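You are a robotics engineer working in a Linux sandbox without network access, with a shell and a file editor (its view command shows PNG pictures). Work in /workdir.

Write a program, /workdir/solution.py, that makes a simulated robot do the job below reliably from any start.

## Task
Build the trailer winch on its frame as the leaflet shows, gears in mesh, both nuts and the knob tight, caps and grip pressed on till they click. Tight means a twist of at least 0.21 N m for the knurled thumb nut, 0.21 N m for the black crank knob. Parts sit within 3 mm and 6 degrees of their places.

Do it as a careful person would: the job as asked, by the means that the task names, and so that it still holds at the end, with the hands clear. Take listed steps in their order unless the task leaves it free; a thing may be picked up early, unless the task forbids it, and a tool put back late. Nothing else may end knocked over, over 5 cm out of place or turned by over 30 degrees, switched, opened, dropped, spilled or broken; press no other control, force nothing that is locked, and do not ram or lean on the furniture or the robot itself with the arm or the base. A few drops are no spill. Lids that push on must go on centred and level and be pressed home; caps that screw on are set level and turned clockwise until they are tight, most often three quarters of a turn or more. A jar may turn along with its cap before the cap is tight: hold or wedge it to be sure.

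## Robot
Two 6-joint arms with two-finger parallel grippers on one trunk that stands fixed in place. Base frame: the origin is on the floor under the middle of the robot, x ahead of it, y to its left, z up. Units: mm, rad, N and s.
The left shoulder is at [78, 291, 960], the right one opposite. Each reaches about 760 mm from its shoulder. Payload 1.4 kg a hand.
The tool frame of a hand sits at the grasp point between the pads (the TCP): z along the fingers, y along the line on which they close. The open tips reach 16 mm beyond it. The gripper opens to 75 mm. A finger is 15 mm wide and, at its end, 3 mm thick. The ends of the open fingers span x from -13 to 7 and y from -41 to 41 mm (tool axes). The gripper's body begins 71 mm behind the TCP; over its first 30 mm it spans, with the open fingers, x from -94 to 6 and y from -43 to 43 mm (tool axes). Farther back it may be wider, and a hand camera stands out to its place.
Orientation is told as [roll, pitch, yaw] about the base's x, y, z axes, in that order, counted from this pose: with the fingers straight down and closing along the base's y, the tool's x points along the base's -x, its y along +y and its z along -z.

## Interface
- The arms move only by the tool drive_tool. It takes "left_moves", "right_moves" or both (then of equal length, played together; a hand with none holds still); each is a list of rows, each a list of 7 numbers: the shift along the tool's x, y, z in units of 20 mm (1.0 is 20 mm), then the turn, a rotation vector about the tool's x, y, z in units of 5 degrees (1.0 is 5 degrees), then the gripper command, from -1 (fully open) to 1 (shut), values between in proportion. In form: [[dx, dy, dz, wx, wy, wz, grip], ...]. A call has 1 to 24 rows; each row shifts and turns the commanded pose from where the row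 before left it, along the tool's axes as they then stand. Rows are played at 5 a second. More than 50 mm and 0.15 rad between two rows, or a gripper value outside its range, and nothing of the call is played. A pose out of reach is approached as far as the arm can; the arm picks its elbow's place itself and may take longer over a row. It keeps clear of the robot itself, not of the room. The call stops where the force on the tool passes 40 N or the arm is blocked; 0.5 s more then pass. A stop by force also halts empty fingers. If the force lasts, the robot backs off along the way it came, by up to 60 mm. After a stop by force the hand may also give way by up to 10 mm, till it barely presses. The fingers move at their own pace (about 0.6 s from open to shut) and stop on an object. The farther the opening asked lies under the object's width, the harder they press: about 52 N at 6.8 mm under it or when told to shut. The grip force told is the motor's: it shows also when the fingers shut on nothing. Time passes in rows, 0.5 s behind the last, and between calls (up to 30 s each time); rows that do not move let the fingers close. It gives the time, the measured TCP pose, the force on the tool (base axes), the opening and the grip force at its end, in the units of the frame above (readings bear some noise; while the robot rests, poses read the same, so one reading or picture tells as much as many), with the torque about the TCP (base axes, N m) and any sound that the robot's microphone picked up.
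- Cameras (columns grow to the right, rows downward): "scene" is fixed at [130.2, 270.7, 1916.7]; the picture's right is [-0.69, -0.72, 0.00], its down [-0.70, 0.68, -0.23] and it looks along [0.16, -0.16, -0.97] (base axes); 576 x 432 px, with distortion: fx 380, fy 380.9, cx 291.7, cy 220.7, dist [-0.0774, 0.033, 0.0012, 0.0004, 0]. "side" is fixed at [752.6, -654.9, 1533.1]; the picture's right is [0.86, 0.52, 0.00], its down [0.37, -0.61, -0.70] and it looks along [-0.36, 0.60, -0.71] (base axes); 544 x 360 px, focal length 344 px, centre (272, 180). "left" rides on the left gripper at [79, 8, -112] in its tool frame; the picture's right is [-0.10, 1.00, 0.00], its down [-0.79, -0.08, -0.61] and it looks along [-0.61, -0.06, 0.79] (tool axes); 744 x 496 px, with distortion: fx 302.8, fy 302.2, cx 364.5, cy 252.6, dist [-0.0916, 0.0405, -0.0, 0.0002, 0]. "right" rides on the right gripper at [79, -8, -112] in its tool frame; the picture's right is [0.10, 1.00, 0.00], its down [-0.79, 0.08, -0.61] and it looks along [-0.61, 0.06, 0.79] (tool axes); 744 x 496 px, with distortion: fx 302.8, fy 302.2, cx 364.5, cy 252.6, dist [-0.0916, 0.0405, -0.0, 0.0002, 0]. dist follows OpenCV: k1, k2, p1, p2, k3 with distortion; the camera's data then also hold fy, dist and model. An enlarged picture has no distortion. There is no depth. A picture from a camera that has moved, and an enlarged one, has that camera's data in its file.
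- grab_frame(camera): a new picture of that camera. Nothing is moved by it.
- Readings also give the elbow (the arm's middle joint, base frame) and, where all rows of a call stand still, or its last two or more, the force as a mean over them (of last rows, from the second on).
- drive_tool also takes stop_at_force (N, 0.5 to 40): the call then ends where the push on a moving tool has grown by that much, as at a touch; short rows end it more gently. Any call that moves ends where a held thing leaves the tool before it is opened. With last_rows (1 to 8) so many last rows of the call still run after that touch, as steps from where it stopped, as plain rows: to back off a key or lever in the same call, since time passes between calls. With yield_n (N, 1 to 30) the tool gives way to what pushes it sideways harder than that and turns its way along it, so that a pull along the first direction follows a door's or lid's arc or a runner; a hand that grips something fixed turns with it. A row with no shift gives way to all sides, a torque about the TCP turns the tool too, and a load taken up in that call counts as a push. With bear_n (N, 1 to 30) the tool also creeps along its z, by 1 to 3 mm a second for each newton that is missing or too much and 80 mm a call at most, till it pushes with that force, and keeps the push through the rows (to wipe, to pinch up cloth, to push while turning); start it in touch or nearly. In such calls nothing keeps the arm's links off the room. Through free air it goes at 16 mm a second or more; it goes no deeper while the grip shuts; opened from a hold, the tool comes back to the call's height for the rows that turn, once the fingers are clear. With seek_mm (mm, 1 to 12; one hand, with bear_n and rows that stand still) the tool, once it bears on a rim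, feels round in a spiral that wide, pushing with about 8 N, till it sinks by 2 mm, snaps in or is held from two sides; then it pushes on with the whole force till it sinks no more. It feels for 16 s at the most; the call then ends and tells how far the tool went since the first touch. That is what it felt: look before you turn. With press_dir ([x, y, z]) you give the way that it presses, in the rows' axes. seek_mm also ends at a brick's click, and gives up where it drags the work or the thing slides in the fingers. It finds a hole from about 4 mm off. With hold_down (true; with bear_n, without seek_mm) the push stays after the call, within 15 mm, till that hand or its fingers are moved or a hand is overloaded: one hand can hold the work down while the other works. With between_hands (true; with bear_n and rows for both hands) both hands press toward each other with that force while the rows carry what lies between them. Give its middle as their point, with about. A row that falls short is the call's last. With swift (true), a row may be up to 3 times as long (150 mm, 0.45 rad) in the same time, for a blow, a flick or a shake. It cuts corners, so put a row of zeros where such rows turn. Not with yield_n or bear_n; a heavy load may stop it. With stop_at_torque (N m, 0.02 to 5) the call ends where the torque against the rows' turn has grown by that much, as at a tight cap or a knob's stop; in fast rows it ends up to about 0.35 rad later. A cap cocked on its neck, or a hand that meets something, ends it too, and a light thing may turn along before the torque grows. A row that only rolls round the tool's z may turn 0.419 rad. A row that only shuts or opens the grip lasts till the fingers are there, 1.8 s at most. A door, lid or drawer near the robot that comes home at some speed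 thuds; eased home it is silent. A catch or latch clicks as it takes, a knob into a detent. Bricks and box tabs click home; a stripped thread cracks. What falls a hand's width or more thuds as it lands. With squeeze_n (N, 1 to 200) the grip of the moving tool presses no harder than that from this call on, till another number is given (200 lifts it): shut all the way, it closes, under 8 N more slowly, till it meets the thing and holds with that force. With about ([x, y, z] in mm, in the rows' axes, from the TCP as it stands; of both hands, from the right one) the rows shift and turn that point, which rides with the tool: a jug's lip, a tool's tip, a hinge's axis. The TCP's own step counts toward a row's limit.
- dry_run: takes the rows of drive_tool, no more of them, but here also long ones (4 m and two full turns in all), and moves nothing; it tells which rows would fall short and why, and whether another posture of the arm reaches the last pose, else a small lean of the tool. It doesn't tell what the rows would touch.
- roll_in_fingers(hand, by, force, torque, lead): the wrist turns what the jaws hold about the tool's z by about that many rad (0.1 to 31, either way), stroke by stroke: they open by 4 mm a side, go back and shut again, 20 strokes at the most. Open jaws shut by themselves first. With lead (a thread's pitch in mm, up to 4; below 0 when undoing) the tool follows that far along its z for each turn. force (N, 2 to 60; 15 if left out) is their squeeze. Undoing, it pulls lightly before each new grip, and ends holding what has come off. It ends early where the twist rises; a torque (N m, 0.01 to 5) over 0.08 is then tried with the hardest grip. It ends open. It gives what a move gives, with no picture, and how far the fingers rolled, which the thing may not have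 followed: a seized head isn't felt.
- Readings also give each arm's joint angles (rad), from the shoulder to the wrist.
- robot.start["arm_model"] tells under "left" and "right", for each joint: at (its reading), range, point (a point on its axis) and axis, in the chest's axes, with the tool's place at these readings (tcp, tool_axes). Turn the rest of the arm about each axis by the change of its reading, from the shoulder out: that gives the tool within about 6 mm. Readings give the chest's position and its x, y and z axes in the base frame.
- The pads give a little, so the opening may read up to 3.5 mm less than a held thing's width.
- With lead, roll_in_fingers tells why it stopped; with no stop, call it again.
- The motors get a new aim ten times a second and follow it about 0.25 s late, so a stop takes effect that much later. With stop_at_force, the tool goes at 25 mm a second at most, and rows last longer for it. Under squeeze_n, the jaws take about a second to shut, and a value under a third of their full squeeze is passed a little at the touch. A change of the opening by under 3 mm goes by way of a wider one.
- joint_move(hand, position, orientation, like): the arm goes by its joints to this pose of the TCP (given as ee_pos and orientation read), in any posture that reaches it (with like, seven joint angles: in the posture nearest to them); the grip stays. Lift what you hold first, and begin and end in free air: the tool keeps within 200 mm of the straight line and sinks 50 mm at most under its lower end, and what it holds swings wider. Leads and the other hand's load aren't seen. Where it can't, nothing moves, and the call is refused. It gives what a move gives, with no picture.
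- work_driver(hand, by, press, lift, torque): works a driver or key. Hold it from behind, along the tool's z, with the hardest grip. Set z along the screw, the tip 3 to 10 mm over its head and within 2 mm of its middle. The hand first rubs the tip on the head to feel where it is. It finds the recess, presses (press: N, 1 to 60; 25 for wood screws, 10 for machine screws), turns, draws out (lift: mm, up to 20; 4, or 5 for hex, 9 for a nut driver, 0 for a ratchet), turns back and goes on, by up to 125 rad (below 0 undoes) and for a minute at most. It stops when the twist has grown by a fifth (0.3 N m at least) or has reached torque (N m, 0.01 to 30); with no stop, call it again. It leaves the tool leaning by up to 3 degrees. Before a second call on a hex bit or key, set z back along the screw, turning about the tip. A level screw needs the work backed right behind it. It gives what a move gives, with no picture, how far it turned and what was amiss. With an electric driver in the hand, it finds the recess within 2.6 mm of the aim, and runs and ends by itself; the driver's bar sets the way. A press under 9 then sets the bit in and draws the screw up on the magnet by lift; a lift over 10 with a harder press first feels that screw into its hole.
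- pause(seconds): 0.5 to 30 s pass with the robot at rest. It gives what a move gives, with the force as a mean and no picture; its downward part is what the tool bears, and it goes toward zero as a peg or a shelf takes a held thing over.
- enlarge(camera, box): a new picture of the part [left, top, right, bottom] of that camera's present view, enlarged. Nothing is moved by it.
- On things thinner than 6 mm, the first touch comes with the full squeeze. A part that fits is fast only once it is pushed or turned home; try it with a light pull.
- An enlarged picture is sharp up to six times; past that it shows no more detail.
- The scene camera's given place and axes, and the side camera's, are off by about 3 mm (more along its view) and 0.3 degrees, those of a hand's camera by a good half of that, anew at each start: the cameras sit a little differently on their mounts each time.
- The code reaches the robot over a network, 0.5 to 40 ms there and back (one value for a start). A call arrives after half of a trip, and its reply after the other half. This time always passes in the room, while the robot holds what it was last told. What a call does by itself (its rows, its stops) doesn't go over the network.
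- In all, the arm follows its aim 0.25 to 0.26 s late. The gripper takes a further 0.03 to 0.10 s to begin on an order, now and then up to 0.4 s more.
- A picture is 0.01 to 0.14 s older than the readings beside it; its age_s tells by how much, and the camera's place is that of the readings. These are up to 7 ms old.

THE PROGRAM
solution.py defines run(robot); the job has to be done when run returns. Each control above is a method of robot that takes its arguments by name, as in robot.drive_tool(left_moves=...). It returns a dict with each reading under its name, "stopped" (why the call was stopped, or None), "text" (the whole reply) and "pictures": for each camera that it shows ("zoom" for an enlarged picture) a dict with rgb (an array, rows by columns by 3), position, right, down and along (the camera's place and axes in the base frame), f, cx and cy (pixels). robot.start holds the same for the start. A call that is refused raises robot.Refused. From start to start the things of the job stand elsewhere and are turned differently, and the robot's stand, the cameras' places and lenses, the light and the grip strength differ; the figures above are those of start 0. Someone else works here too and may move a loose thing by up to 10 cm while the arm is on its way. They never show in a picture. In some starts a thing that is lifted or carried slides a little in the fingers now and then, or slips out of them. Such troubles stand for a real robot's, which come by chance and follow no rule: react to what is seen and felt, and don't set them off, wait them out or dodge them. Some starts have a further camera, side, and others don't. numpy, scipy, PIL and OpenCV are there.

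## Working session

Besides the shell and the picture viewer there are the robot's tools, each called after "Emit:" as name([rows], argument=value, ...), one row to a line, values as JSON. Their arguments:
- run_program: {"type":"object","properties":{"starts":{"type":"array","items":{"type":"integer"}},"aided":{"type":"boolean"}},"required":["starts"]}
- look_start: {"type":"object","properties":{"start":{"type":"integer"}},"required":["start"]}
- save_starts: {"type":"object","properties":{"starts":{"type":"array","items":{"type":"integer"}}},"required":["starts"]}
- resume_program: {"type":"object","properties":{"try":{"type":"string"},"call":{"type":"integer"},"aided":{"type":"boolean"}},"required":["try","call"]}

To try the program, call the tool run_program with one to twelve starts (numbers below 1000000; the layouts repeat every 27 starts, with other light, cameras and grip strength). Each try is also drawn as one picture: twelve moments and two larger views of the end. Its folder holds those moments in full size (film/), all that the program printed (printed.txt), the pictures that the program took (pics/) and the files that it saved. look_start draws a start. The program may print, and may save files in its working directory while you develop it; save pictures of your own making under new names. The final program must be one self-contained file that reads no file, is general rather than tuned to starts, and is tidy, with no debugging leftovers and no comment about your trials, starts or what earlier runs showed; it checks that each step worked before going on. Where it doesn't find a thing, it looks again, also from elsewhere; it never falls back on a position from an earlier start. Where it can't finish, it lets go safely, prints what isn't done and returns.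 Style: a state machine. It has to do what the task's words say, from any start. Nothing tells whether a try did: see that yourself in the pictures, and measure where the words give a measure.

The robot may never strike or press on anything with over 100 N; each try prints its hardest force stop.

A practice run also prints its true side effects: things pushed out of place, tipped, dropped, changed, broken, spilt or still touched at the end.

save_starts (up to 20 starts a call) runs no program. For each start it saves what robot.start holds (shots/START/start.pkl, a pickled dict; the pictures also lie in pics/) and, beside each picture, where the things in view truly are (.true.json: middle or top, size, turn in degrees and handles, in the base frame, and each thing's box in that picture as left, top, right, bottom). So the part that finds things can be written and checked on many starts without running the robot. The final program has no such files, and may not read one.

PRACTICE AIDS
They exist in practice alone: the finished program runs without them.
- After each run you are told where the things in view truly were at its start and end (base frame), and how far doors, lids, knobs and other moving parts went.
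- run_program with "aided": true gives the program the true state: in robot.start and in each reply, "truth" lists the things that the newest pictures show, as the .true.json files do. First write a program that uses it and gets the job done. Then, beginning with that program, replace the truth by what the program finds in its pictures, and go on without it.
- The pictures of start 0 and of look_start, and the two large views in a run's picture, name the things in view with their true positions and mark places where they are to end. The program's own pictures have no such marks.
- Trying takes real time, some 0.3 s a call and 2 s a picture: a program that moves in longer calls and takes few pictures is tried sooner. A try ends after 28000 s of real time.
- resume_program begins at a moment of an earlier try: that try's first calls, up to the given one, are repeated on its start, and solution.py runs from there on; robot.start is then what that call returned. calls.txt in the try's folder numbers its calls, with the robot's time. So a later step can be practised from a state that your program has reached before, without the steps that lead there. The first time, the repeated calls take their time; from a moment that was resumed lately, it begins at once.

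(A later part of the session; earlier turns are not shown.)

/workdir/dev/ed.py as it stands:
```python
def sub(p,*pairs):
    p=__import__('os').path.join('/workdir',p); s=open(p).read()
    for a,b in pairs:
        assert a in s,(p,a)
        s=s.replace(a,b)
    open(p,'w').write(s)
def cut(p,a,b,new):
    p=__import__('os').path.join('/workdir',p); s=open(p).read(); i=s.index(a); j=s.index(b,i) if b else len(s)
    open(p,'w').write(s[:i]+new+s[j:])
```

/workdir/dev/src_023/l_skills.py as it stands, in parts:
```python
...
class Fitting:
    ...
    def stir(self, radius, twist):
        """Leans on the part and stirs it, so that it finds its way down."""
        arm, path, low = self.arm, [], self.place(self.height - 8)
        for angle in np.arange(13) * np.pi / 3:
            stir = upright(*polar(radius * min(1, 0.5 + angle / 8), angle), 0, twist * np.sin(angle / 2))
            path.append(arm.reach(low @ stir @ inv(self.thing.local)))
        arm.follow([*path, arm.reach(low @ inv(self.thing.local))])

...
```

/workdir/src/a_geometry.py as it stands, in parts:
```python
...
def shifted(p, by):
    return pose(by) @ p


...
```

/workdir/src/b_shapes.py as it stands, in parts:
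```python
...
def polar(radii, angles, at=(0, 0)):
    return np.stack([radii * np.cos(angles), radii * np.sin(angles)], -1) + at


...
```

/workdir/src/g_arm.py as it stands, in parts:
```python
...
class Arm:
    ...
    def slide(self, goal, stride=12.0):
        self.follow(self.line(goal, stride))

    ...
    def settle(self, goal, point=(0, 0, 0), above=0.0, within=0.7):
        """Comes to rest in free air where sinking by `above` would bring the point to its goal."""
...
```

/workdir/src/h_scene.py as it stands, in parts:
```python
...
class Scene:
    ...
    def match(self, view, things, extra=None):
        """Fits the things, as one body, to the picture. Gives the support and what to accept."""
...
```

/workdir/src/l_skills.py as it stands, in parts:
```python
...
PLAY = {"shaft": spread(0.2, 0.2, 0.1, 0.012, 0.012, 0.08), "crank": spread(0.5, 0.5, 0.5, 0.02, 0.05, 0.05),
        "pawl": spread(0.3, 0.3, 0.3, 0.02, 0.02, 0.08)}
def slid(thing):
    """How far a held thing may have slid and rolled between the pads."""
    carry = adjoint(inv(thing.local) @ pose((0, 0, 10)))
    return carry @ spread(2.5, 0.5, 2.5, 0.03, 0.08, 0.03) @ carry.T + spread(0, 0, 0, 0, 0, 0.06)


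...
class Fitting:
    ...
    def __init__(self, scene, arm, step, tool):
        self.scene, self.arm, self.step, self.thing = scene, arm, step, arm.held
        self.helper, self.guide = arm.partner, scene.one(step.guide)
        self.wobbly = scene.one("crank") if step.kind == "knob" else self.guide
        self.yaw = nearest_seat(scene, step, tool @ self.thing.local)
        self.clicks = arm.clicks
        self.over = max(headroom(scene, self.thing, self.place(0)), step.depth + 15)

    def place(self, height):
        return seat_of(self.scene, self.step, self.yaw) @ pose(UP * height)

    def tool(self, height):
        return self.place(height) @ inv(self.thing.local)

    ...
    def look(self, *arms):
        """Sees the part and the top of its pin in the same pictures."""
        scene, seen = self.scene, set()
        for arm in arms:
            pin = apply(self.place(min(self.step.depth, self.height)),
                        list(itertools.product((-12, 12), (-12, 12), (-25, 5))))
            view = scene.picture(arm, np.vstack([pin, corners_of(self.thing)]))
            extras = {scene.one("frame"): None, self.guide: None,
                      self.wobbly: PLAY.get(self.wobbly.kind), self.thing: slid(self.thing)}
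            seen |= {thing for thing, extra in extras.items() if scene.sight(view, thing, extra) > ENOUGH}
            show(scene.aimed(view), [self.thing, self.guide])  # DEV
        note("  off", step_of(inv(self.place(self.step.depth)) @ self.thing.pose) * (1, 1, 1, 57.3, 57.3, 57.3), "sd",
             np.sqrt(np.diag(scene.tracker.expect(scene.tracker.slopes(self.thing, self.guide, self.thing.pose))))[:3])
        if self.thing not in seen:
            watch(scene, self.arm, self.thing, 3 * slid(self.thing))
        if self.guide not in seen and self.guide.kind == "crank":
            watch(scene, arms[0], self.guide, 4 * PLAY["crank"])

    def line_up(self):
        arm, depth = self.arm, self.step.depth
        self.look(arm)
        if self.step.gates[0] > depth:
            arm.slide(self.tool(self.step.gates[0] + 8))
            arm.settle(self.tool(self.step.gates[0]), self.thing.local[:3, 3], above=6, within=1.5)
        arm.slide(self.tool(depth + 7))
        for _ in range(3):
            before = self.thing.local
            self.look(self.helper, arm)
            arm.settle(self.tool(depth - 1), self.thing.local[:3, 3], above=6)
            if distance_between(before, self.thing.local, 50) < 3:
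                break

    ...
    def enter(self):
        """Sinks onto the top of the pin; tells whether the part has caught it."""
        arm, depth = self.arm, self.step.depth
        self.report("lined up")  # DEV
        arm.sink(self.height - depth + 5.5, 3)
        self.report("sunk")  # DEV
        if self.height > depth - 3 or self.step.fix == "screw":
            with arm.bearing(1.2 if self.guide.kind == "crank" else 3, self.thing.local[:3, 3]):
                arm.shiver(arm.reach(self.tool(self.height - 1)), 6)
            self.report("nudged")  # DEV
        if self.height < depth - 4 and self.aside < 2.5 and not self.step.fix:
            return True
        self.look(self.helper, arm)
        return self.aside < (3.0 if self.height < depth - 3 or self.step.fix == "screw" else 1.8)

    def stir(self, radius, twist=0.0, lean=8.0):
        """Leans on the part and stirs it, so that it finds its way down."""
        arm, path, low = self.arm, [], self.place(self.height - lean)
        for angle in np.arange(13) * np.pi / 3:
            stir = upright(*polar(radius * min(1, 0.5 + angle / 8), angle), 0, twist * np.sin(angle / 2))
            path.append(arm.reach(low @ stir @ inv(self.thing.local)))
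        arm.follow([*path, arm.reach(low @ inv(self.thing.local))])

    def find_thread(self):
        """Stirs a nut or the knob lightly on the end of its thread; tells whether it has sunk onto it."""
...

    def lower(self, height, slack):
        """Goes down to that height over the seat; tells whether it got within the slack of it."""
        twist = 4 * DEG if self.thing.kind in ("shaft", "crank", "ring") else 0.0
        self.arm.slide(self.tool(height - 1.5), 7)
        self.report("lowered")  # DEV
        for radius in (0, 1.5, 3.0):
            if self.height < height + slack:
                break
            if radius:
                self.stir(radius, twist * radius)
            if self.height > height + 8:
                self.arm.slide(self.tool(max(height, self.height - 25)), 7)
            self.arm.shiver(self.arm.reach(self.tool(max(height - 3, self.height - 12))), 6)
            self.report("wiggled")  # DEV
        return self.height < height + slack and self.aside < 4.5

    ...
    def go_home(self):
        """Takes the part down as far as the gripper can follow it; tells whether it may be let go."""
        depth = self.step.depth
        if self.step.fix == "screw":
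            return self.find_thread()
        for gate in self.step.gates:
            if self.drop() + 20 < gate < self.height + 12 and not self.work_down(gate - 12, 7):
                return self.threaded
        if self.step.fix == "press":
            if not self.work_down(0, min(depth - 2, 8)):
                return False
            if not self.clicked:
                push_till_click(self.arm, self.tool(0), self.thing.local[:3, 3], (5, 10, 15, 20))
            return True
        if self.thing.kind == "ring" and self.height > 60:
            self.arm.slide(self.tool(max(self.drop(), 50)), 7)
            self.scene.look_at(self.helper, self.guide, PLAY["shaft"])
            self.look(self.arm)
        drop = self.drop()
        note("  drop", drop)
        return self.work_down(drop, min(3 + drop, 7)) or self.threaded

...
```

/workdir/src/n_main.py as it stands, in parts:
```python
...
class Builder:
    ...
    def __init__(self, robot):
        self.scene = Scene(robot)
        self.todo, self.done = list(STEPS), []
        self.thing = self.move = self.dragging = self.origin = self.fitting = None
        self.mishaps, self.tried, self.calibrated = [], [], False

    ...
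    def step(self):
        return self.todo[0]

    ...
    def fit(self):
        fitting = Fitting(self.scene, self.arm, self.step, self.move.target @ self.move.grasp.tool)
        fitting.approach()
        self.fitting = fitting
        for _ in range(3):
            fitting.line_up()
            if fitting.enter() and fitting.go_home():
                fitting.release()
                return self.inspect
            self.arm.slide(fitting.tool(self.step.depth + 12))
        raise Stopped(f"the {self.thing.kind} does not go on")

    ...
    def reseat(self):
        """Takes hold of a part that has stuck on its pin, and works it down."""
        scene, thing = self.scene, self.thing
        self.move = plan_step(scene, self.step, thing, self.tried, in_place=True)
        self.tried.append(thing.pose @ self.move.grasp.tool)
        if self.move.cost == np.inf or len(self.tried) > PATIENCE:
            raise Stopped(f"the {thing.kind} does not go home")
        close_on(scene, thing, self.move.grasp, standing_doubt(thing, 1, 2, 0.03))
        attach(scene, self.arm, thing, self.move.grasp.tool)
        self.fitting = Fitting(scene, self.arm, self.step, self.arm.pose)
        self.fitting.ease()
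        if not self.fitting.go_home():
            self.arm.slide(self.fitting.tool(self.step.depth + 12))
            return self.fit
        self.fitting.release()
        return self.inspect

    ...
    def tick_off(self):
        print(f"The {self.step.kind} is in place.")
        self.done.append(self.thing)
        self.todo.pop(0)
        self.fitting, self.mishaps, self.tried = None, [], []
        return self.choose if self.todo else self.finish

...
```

Emit:
run_program(starts=[2030,2079,2016,2055,2043,2039,2070,2020,2028,2038], aided=true)

```text
start 2030: the program ran to its end; ended at 410 s after 283 calls; force stops 0; side effects: none; picture: runs/046_start2030/film.png
truly, at the start (base frame, mm): nylon thrust washer middle [346.0, 351.0, 760.0], turned -116.0 degrees; nylon thrust washer middle [322.0, 300.0, 760.0], turned -116.0 degrees; geared strap drum middle [583.0, 273.0, 765.0], turned 116.0 degrees; drum cheek middle [553.0, 553.0, 746.0], turned -3.0 degrees; pinion shaft middle [523.0, -36.0, 809.0], turned -98.0 degrees; ratchet ring middle [498.0, 673.0, 745.0], turned 131.0 degrees; red pawl middle [516.0, -172.0, 745.0], turned -81.0 degrees; spacer tube middle [604.0, 162.0, 775.0], turned 114.0 degrees; spacer tube middle [722.0, -247.0, 775.0], turned 19.0 degrees; upper side plate middle [438.0, 469.0, 756.0], turned -98.0 degrees; bronze bush middle [526.0, 424.0, 746.0], turned -4.0 degrees; winch crank middle [411.0, -102.0, 765.0], turned -36.0 degrees; knurled thumb nut middle [361.0, 199.0, 747.0], turned -54.0 degrees; knurled thumb nut middle [401.0, -219.0, 747.0], turned -163.0 degrees; black crank knob middle [604.0, -258.0, 748.0], turned 91.0 degrees; yellow pawl cap middle [643.0, -136.0, 746.0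], turned 85.0 degrees
truly, at the end (base frame, mm): nylon thrust washer middle [346.0, 351.0, 760.0], turned -116.0 degrees; nylon thrust washer middle [322.0, 300.0, 760.0], turned -116.0 degrees; geared strap drum middle [583.0, 273.0, 765.0], turned 116.0 degrees; drum cheek middle [553.0, 553.0, 746.0], turned -3.0 degrees; pinion shaft middle [523.0, -36.0, 809.0], turned -98.0 degrees; ratchet ring middle [498.0, 673.0, 745.0], turned 131.0 degrees; red pawl middle [516.0, -172.0, 745.0], turned -81.0 degrees; spacer tube middle [604.0, 162.0, 775.0], turned 114.0 degrees; spacer tube middle [722.0, -247.0, 775.0], turned 19.0 degrees; upper side plate middle [438.0, 469.0, 756.0], turned -98.0 degrees; bronze bush middle [526.0, 424.0, 746.0], turned -4.0 degrees; winch crank middle [411.0, -102.0, 765.0], turned -36.0 degrees; knurled thumb nut middle [470.0, 265.0, 852.0], turned 34.0 degrees; knurled thumb nut middle [470.0, 55.0, 852.0], turned -143.0 degrees; black crank knob middle [604.0, -258.0, 748.0], turned 91.0 degrees; yellow pawl cap middle [643.0, -136.0, 746.0], turned 85.0 degrees
height 7.3401693840907
The nut is in place.
Setback: the nut does not go on.
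height 7.090068049075171
The nut is in place.
The winch is built.
lacking []

start 2079: the program ran to its end; ended at 261 s after 160 calls; force stops 0; side effects: none; picture: runs/046_start2079/film.png
truly, at the start (base frame, mm): nylon thrust washer middle [337.0, 473.0, 760.0], turned -88.0 degrees; nylon thrust washer middle [338.0, 417.0, 760.0], turned -88.0 degrees; geared strap drum middle [599.0, 124.0, 765.0], turned -6.0 degrees; drum cheek middle [596.0, 284.0, 746.0], turned -173.0 degrees; pinion shaft middle [559.0, -45.0, 809.0], turned -128.0 degrees; ratchet ring middle [322.0, 553.0, 745.0], turned -22.0 degrees; red pawl middle [623.0, -127.0, 745.0], turned 139.0 degrees; spacer tube middle [362.0, 0.0, 775.0], turned -31.0 degrees; spacer tube middle [400.0, -257.0, 775.0], turned 161.0 degrees; upper side plate middle [442.0, 514.0, 756.0], turned -78.0 degrees; bronze bush middle [365.0, 255.0, 746.0], turned 122.0 degrees; winch crank middle [493.0, -199.0, 765.0], turned -69.0 degrees; knurled thumb nut middle [433.0, -45.0, 747.0], turned -30.0 degrees; knurled thumb nut middle [636.0, 4.0, 747.0], turned 112.0 degrees; black crank knob middle [553.0, -373.0, 748.0], turned 40.0 degrees; yellow pawl cap middle [442.0, -303.0, 746.0], turned -103.0 degrees
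truly, at the end (base frame, mm): nylon thrust washer middle [337.0, 473.0, 760.0], turned -88.0 degrees; nylon thrust washer middle [338.0, 417.0, 760.0], turned -88.0 degrees; geared strap drum middle [599.0, 124.0, 765.0], turned -6.0 degrees; drum cheek middle [596.0, 284.0, 746.0], turned -173.0 degrees; pinion shaft middle [559.0, -45.0, 809.0], turned -128.0 degrees; ratchet ring middle [322.0, 553.0, 745.0], turned -22.0 degrees; red pawl middle [623.0, -127.0, 745.0], turned 139.0 degrees; spacer tube middle [362.0, 0.0, 775.0], turned -31.0 degrees; spacer tube middle [400.0, -257.0, 775.0], turned 161.0 degrees; upper side plate middle [442.0, 514.0, 756.0], turned -78.0 degrees; bronze bush middle [365.0, 255.0, 746.0], turned 122.0 degrees; winch crank middle [493.0, -199.0, 765.0], turned -69.0 degrees; knurled thumb nut middle [470.0, 55.0, 852.0], turned -15.0 degrees; knurled thumb nut middle [470.0, 265.0, 852.0], turned 146.0 degrees; black crank knob middle [553.0, -373.0, 748.0], turned 40.0 degrees; yellow pawl cap middle [442.0, -303.0, 746.0], turned -103.0 degrees
height 7.564263400735058
The nut is in place.
height 7.31243935460293
The nut is in place.
The winch is built.
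lacking []

start 2016: the program ran to its end; ended at 251 s after 127 calls; force stops 0; side effects: none; picture: runs/046_start2016/film.png
truly, at the start (base frame, mm): nylon thrust washer middle [404.0, 343.0, 760.0], turned -108.0 degrees; nylon thrust washer middle [386.0, 290.0, 760.0], turned -108.0 degrees; geared strap drum middle [600.0, 296.0, 765.0], turned -100.0 degrees; drum cheek middle [511.0, 635.0, 746.0], turned 51.0 degrees; pinion shaft middle [470.0, -75.0, 809.0], turned -101.0 degrees; ratchet ring middle [419.0, 192.0, 745.0], turned -48.0 degrees; red pawl middle [537.0, -192.0, 745.0], turned 112.0 degrees; spacer tube middle [632.0, -143.0, 775.0], turned 126.0 degrees; spacer tube middle [390.0, -104.0, 775.0], turned 1.0 degrees; upper side plate middle [485.0, 415.0, 756.0], turned -90.0 degrees; bronze bush middle [374.0, 600.0, 746.0], turned -92.0 degrees; winch crank middle [785.0, -110.0, 765.0], turned 156.0 degrees; knurled thumb nut middle [386.0, -331.0, 747.0], turned -3.0 degrees; knurled thumb nut middle [641.0, -40.0, 747.0], turned -36.0 degrees; black crank knob middle [765.0, -232.0, 748.0], turned -37.0 degrees; yellow pawl cap middle [591.0, -177.0, 746.0], turned -123.0 degrees
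truly, at the end (base frame, mm): nylon thrust washer middle [404.0, 343.0, 760.0], turned -109.0 degrees; nylon thrust washer middle [520.0, 140.0, 765.0], turned 177.0 degrees; geared strap drum middle [600.0, 296.0, 765.0], turned -100.0 degrees; drum cheek middle [511.0, 635.0, 746.0], turned 51.0 degrees; pinion shaft middle [470.0, -75.0, 809.0], turned -101.0 degrees; ratchet ring middle [419.0, 192.0, 745.0], turned -48.0 degrees; red pawl middle [537.0, -192.0, 745.0], turned 112.0 degrees; spacer tube middle [632.0, -143.0, 775.0], turned 126.0 degrees; spacer tube middle [390.0, -104.0, 775.0], turned 1.0 degrees; upper side plate middle [485.0, 415.0, 756.0], turned -90.0 degrees; bronze bush middle [374.0, 600.0, 746.0], turned -92.0 degrees; winch crank middle [785.0, -110.0, 765.0], turned 156.0 degrees; knurled thumb nut middle [386.0, -331.0, 747.0], turned -3.0 degrees; knurled thumb nut middle [641.0, -40.0, 747.0], turned -36.0 degrees; black crank knob middle [765.0, -232.0, 748.0], turned -37.0 degrees; yellow pawl cap middle [591.0, -177.0, 746.0], turned -123.0 degrees
The washer is in place.
The winch is built.
lacking []

start 2055: the program ran to its end; ended at 9 s after 13 calls; force stops 0; side effects: none; picture: runs/046_start2055/film.png
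truly, at the start (base frame, mm): nylon thrust washer middle [324.0, 256.0, 760.0], turned -79.0 degrees; nylon thrust washer middle [335.0, 201.0, 760.0], turned -79.0 degrees; geared strap drum middle [602.0, 155.0, 765.0], turned -7.0 degrees; drum cheek middle [620.0, 336.0, 746.0], turned 115.0 degrees; pinion shaft middle [523.0, -190.0, 809.0], turned -121.0 degrees; ratchet ring middle [326.0, 85.0, 745.0], turned -18.0 degrees; red pawl middle [418.0, -336.0, 745.0], turned 147.0 degrees; spacer tube middle [373.0, -7.0, 775.0], turned 81.0 degrees; spacer tube middle [366.0, -311.0, 775.0], turned 1.0 degrees; upper side plate middle [422.0, 372.0, 756.0], turned -92.0 degrees; bronze bush middle [349.0, 470.0, 746.0], turned -128.0 degrees; winch crank middle [404.0, -188.0, 765.0], turned 97.0 degrees; knurled thumb nut middle [602.0, -154.0, 747.0], turned 162.0 degrees; knurled thumb nut middle [572.0, -279.0, 747.0], turned 117.0 degrees; black crank knob middle [512.0, -323.0, 748.0], turned -123.0 degrees; yellow pawl cap middle [461.0, -187.0, 746.0], turned -99.0 degrees
truly, at the end (base frame, mm): nylon thrust washer middle [324.0, 256.0, 760.0], turned -79.0 degrees; nylon thrust washer middle [335.0, 201.0, 760.0], turned -79.0 degrees; geared strap drum middle [602.0, 155.0, 765.0], turned -7.0 degrees; drum cheek middle [620.0, 336.0, 746.0], turned 115.0 degrees; pinion shaft middle [523.0, -190.0, 809.0], turned -121.0 degrees; ratchet ring middle [326.0, 85.0, 745.0], turned -18.0 degrees; red pawl middle [418.0, -336.0, 745.0], turned 147.0 degrees; spacer tube middle [373.0, -7.0, 775.0], turned 81.0 degrees; spacer tube middle [366.0, -311.0, 775.0], turned 1.0 degrees; upper side plate middle [422.0, 372.0, 756.0], turned -92.0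 degrees; bronze bush middle [349.0, 470.0, 746.0], turned -128.0 degrees; winch crank middle [404.0, -188.0, 765.0], turned 97.0 degrees; knurled thumb nut middle [602.0, -154.0, 747.0], turned 162.0 degrees; knurled thumb nut middle [572.0, -279.0, 747.0], turned 117.0 degrees; black crank knob middle [512.0, -323.0, 748.0], turned -123.0 degrees; yellow pawl cap middle [461.0, -187.0, 746.0], turned -99.0 degrees
lacking []

start 2043: the program ran to its end; ended at 8 s after 14 calls; force stops 0; side effects: none; picture: runs/046_start2043/film.png
truly, at the start (base frame, mm): nylon thrust washer middle [404.0, 343.0, 760.0], turned -108.0 degrees; nylon thrust washer middle [386.0, 290.0, 760.0], turned -108.0 degrees; geared strap drum middle [600.0, 296.0, 765.0], turned -100.0 degrees; drum cheek middle [511.0, 635.0, 746.0], turned 51.0 degrees; pinion shaft middle [470.0, -75.0, 809.0], turned -101.0 degrees; ratchet ring middle [419.0, 192.0, 745.0], turned -48.0 degrees; red pawl middle [537.0, -192.0, 745.0], turned 112.0 degrees; spacer tube middle [632.0, -143.0, 775.0], turned 126.0 degrees; spacer tube middle [390.0, -104.0, 775.0], turned 1.0 degrees; upper side plate middle [485.0, 415.0, 756.0], turned -90.0 degrees; bronze bush middle [374.0, 600.0, 746.0], turned -92.0 degrees; winch crank middle [785.0, -110.0, 765.0], turned 156.0 degrees; knurled thumb nut middle [386.0, -331.0, 747.0], turned -3.0 degrees; knurled thumb nut middle [641.0, -40.0, 747.0], turned -36.0 degrees; black crank knob middle [765.0, -232.0, 748.0], turned -37.0 degrees; yellow pawl cap middle [591.0, -177.0, 746.0], turned -123.0 degrees
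truly, at the end (base frame, mm): nylon thrust washer middle [404.0, 343.0, 760.0], turned -108.0 degrees; nylon thrust washer middle [386.0, 290.0, 760.0], turned -108.0 degrees; geared strap drum middle [600.0, 296.0, 765.0], turned -100.0 degrees; drum cheek middle [511.0, 635.0, 746.0], turned 51.0 degrees; pinion shaft middle [470.0, -75.0, 809.0], turned -101.0 degrees; ratchet ring middle [419.0, 192.0, 745.0], turned -48.0 degrees; red pawl middle [537.0, -192.0, 745.0], turned 112.0 degrees; spacer tube middle [632.0, -143.0, 775.0], turned 126.0 degrees; spacer tube middle [390.0, -104.0, 775.0], turned 1.0 degrees; upper side plate middle [485.0, 415.0, 756.0], turned -90.0 degrees; bronze bush middle [374.0, 600.0, 746.0], turned -92.0 degrees; winch crank middle [785.0, -110.0, 765.0], turned 156.0 degrees; knurled thumb nut middle [386.0, -331.0, 747.0], turned -3.0 degrees; knurled thumb nut middle [641.0, -40.0, 747.0], turned -36.0 degrees; black crank knob middle [765.0, -232.0, 748.0], turned -37.0 degrees; yellow pawl cap middle [591.0, -177.0, 746.0], turned -123.0 degrees
lacking []

start 2039: the program ran to its end; ended at 8 s after 18 calls; force stops 0; side effects: none; picture: runs/046_start2039/film.png
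truly, at the start (base frame, mm): nylon thrust washer middle [388.0, 433.0, 760.0], turned -100.0 degrees; nylon thrust washer middle [379.0, 378.0, 760.0], turned -100.0 degrees; geared strap drum middle [619.0, 370.0, 765.0], turned -162.0 degrees; drum cheek middle [605.0, 619.0, 746.0], turned 122.0 degrees; pinion shaft middle [602.0, -65.0, 809.0], turned -58.0 degrees; ratchet ring middle [727.0, 489.0, 745.0], turned -158.0 degrees; red pawl middle [413.0, -64.0, 745.0], turned -41.0 degrees; spacer tube middle [678.0, -250.0, 775.0], turned 125.0 degrees; spacer tube middle [456.0, -190.0, 775.0], turned -4.0 degrees; upper side plate middle [478.0, 409.0, 756.0], turned -91.0 degrees; bronze bush middle [366.0, 236.0, 746.0], turned -93.0 degrees; winch crank middle [644.0, 126.0, 765.0], turned -122.0 degrees; knurled thumb nut middle [557.0, -189.0, 747.0], turned -41.0 degrees; knurled thumb nut middle [563.0, -132.0, 747.0], turned 76.0 degrees; black crank knob middle [538.0, -388.0, 748.0], turned -162.0 degrees; yellow pawl cap middle [482.0, -130.0, 746.0], turned -39.0 degrees
truly, at the end (base frame, mm): nylon thrust washer middle [388.0, 433.0, 760.0], turned -100.0 degrees; nylon thrust washer middle [379.0, 378.0, 760.0], turned -100.0 degrees; geared strap drum middle [619.0, 370.0, 765.0], turned -162.0 degrees; drum cheek middle [605.0, 619.0, 746.0], turned 122.0 degrees; pinion shaft middle [602.0, -65.0, 809.0], turned -58.0 degrees; ratchet ring middle [727.0, 489.0, 745.0], turned -158.0 degrees; red pawl middle [413.0, -64.0, 745.0], turned -41.0 degrees; spacer tube middle [678.0, -250.0, 775.0], turned 125.0 degrees; spacer tube middle [456.0, -190.0, 775.0], turned -4.0 degrees; upper side plate middle [478.0, 409.0, 756.0],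 turned -91.0 degrees; bronze bush middle [366.0, 236.0, 746.0], turned -93.0 degrees; winch crank middle [644.0, 126.0, 765.0], turned -122.0 degrees; knurled thumb nut middle [557.0, -189.0, 747.0], turned -41.0 degrees; knurled thumb nut middle [563.0, -132.0, 747.0], turned 76.0 degrees; black crank knob middle [538.0, -388.0, 748.0], turned -162.0 degrees; yellow pawl cap middle [482.0, -130.0, 746.0], turned -39.0 degrees
lacking []

start 2070: the program ran to its end; ended at 8 s after 18 calls; force stops 0; side effects: none; picture: runs/046_start2070/film.png
truly, at the start (base frame, mm): nylon thrust washer middle [404.0, 343.0, 760.0], turned -108.0 degrees; nylon thrust washer middle [386.0, 290.0, 760.0], turned -108.0 degrees; geared strap drum middle [600.0, 296.0, 765.0], turned -100.0 degrees; drum cheek middle [511.0, 635.0, 746.0], turned 51.0 degrees; pinion shaft middle [470.0, -75.0, 809.0], turned -101.0 degrees; ratchet ring middle [419.0, 192.0, 745.0], turned -48.0 degrees; red pawl middle [537.0, -192.0, 745.0], turned 112.0 degrees; spacer tube middle [632.0, -143.0, 775.0], turned 126.0 degrees; spacer tube middle [390.0, -104.0, 775.0], turned 1.0 degrees; upper side plate middle [485.0, 415.0, 756.0], turned -90.0 degrees; bronze bush middle [374.0, 600.0, 746.0], turned -92.0 degrees; winch crank middle [785.0, -110.0, 765.0], turned 156.0 degrees; knurled thumb nut middle [386.0, -331.0, 747.0], turned -3.0 degrees; knurled thumb nut middle [641.0, -40.0, 747.0], turned -36.0 degrees; black crank knob middle [765.0, -232.0, 748.0], turned -37.0 degrees; yellow pawl cap middle [591.0, -177.0, 746.0], turned -123.0 degrees
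truly, at the end (base frame, mm): nylon thrust washer middle [404.0, 343.0, 760.0], turned -108.0 degrees; nylon thrust washer middle [386.0, 290.0, 760.0], turned -108.0 degrees; geared strap drum middle [600.0, 296.0, 765.0], turned -100.0 degrees; drum cheek middle [511.0, 635.0, 746.0], turned 51.0 degrees; pinion shaft middle [470.0, -75.0, 809.0], turned -101.0 degrees; ratchet ring middle [419.0, 192.0, 745.0], turned -48.0 degrees; red pawl middle [537.0, -192.0, 745.0], turned 112.0 degrees; spacer tube middle [632.0, -143.0, 775.0], turned 126.0 degrees; spacer tube middle [390.0, -104.0, 775.0], turned 1.0 degrees; upper side plate middle [485.0, 415.0, 756.0], turned -90.0 degrees; bronze bush middle [374.0, 600.0, 746.0], turned -92.0 degrees; winch crank middle [785.0, -110.0, 765.0], turned 156.0 degrees; knurled thumb nut middle [386.0, -331.0, 747.0], turned -3.0 degrees; knurled thumb nut middle [641.0, -40.0, 747.0], turned -36.0 degrees; black crank knob middle [765.0, -232.0, 748.0], turned -37.0 degrees; yellow pawl cap middle [591.0, -177.0, 746.0], turned -123.0 degrees
lacking []

start 2020: the program ran to its end; ended at 9 s after 17 calls; force stops 0; side effects: none; picture: runs/046_start2020/film.png
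truly, at the start (base frame, mm): nylon thrust washer middle [302.0, 389.0, 760.0], turned -102.0 degrees; nylon thrust washer middle [291.0, 334.0, 760.0], turned -102.0 degrees; geared strap drum middle [540.0, 306.0, 765.0], turned -98.0 degrees; drum cheek middle [420.0, 621.0, 746.0], turned 116.0 degrees; pinion shaft middle [434.0, -99.0, 809.0], turned -68.0 degrees; ratchet ring middle [301.0, 246.0, 745.0], turned 96.0 degrees; red pawl middle [422.0, -386.0, 745.0], turned 132.0 degrees; spacer tube middle [418.0, -166.0, 775.0], turned 128.0 degrees; spacer tube middle [285.0, -91.0, 775.0], turned -73.0 degrees; upper side plate middle [410.0, 414.0, 756.0], turned -95.0 degrees; bronze bush middle [268.0, 483.0, 746.0], turned -14.0 degrees; winch crank middle [274.0, 54.0, 765.0], turned 87.0 degrees; knurled thumb nut middle [287.0, -213.0, 747.0], turned 12.0 degrees; knurled thumb nut middle [402.0, -262.0, 747.0], turned -48.0 degrees; black crank knob middle [597.0, -201.0, 748.0], turned 55.0 degrees; yellow pawl cap middle [317.0, -47.0, 746.0], turned 158.0 degrees
truly, at the end (base frame, mm): nylon thrust washer middle [302.0, 389.0, 760.0], turned -102.0 degrees; nylon thrust washer middle [291.0, 334.0, 760.0], turned -102.0 degrees; geared strap drum middle [540.0, 306.0, 765.0], turned -98.0 degrees; drum cheek middle [420.0, 621.0, 746.0], turned 116.0 degrees; pinion shaft middle [434.0, -99.0, 809.0], turned -68.0 degrees; ratchet ring middle [301.0, 246.0, 745.0], turned 96.0 degrees; red pawl middle [422.0, -386.0, 745.0], turned 132.0 degrees; spacer tube middle [418.0, -166.0, 775.0], turned 128.0 degrees; spacer tube middle [285.0, -91.0, 775.0], turned -73.0 degrees; upper side plate middle [410.0, 414.0, 756.0], turned -95.0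 degrees; bronze bush middle [268.0, 483.0, 746.0], turned -14.0 degrees; winch crank middle [274.0, 54.0, 765.0], turned 87.0 degrees; knurled thumb nut middle [287.0, -213.0, 747.0], turned 12.0 degrees; knurled thumb nut middle [402.0, -262.0, 747.0], turned -48.0 degrees; black crank knob middle [597.0, -201.0, 748.0], turned 55.0 degrees; yellow pawl cap middle [317.0, -47.0, 746.0], turned 158.0 degrees
lacking []

start 2028: the program ran to its end; ended at 9 s after 20 calls; force stops 0; side effects: none; picture: runs/046_start2028/film.png
truly, at the start (base frame, mm): nylon thrust washer middle [324.0, 256.0, 760.0], turned -79.0 degrees; nylon thrust washer middle [335.0, 201.0, 760.0], turned -79.0 degrees; geared strap drum middle [602.0, 155.0, 765.0], turned -7.0 degrees; drum cheek middle [620.0, 336.0, 746.0], turned 115.0 degrees; pinion shaft middle [523.0, -190.0, 809.0], turned -121.0 degrees; ratchet ring middle [326.0, 85.0, 745.0], turned -18.0 degrees; red pawl middle [418.0, -336.0, 745.0], turned 147.0 degrees; spacer tube middle [373.0, -7.0, 775.0], turned 81.0 degrees; spacer tube middle [366.0, -311.0, 775.0], turned 1.0 degrees; upper side plate middle [422.0, 372.0, 756.0], turned -92.0 degrees; bronze bush middle [349.0, 470.0, 746.0], turned -128.0 degrees; winch crank middle [404.0, -188.0, 765.0], turned 97.0 degrees; knurled thumb nut middle [602.0, -154.0, 747.0], turned 162.0 degrees; knurled thumb nut middle [572.0, -279.0, 747.0], turned 117.0 degrees; black crank knob middle [512.0, -323.0, 748.0], turned -123.0 degrees; yellow pawl cap middle [461.0, -187.0, 746.0], turned -99.0 degrees
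truly, at the end (base frame, mm): nylon thrust washer middle [324.0, 256.0, 760.0], turned -79.0 degrees; nylon thrust washer middle [335.0, 201.0, 760.0], turned -79.0 degrees; geared strap drum middle [602.0, 155.0, 765.0], turned -7.0 degrees; drum cheek middle [620.0, 336.0, 746.0], turned 115.0 degrees; pinion shaft middle [523.0, -190.0, 809.0], turned -121.0 degrees; ratchet ring middle [326.0, 85.0, 745.0], turned -18.0 degrees; red pawl middle [418.0, -336.0, 745.0], turned 147.0 degrees; spacer tube middle [373.0, -7.0, 775.0], turned 81.0 degrees; spacer tube middle [366.0, -311.0, 775.0], turned 1.0 degrees; upper side plate middle [422.0, 372.0, 756.0], turned -92.0 degrees; bronze bush middle [349.0, 470.0, 746.0], turned -128.0 degrees; winch crank middle [404.0, -188.0, 765.0], turned 97.0 degrees; knurled thumb nut middle [602.0, -154.0, 747.0], turned 162.0 degrees; knurled thumb nut middle [572.0, -279.0, 747.0], turned 117.0 degrees; black crank knob middle [512.0, -323.0, 748.0], turned -123.0 degrees; yellow pawl cap middle [461.0, -187.0, 746.0], turned -99.0 degrees
lacking []

start 2038: the program ran to its end; ended at 8 s after 15 calls; force stops 0; side effects: none; picture: runs/046_start2038/film.png
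truly, at the start (base frame, mm): nylon thrust washer middle [373.0, 355.0, 760.0], turned -101.0 degrees; nylon thrust washer middle [362.0, 300.0, 760.0], turned -101.0 degrees; geared strap drum middle [574.0, 225.0, 765.0], turned 68.0 degrees; drum cheek middle [690.0, 396.0, 746.0], turned -163.0 degrees; pinion shaft middle [545.0, -133.0, 809.0], turned -114.0 degrees; ratchet ring middle [353.0, 584.0, 745.0], turned -168.0 degrees; red pawl middle [383.0, -393.0, 745.0], turned 71.0 degrees; spacer tube middle [639.0, -183.0, 775.0], turned -128.0 degrees; spacer tube middle [472.0, -273.0, 775.0], turned -82.0 degrees; upper side plate middle [454.0, 408.0, 756.0], turned -86.0 degrees; bronze bush middle [354.0, 448.0, 746.0], turned -101.0 degrees; winch crank middle [302.0, -399.0, 765.0], turned -75.0 degrees; knurled thumb nut middle [568.0, -334.0, 747.0], turned 106.0 degrees; knurled thumb nut middle [372.0, 163.0, 747.0], turned -55.0 degrees; black crank knob middle [477.0, -215.0, 748.0], turned 55.0 degrees; yellow pawl cap middle [568.0, -406.0, 746.0], turned 42.0 degrees
truly, at the end (base frame, mm): nylon thrust washer middle [373.0, 355.0, 760.0], turned -101.0 degrees; nylon thrust washer middle [362.0, 300.0, 760.0], turned -101.0 degrees; geared strap drum middle [574.0, 225.0, 765.0], turned 68.0 degrees; drum cheek middle [690.0, 396.0, 746.0], turned -163.0 degrees; pinion shaft middle [545.0, -133.0, 809.0], turned -114.0 degrees; ratchet ring middle [353.0, 584.0, 745.0], turned -168.0 degrees; red pawl middle [383.0, -393.0, 745.0], turned 71.0 degrees; spacer tube middle [639.0, -183.0, 775.0], turned -128.0 degrees; spacer tube middle [472.0, -273.0, 775.0], turned -82.0 degrees; upper side plate middle [454.0, 408.0, 756.0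], turned -86.0 degrees; bronze bush middle [354.0, 448.0, 746.0], turned -101.0 degrees; winch crank middle [302.0, -399.0, 765.0], turned -75.0 degrees; knurled thumb nut middle [568.0, -334.0, 747.0], turned 106.0 degrees; knurled thumb nut middle [372.0, 163.0, 747.0], turned -55.0 degrees; black crank knob middle [477.0, -215.0, 748.0], turned 55.0 degrees; yellow pawl cap middle [568.0, -406.0, 746.0], turned 42.0 degrees
lacking []
```

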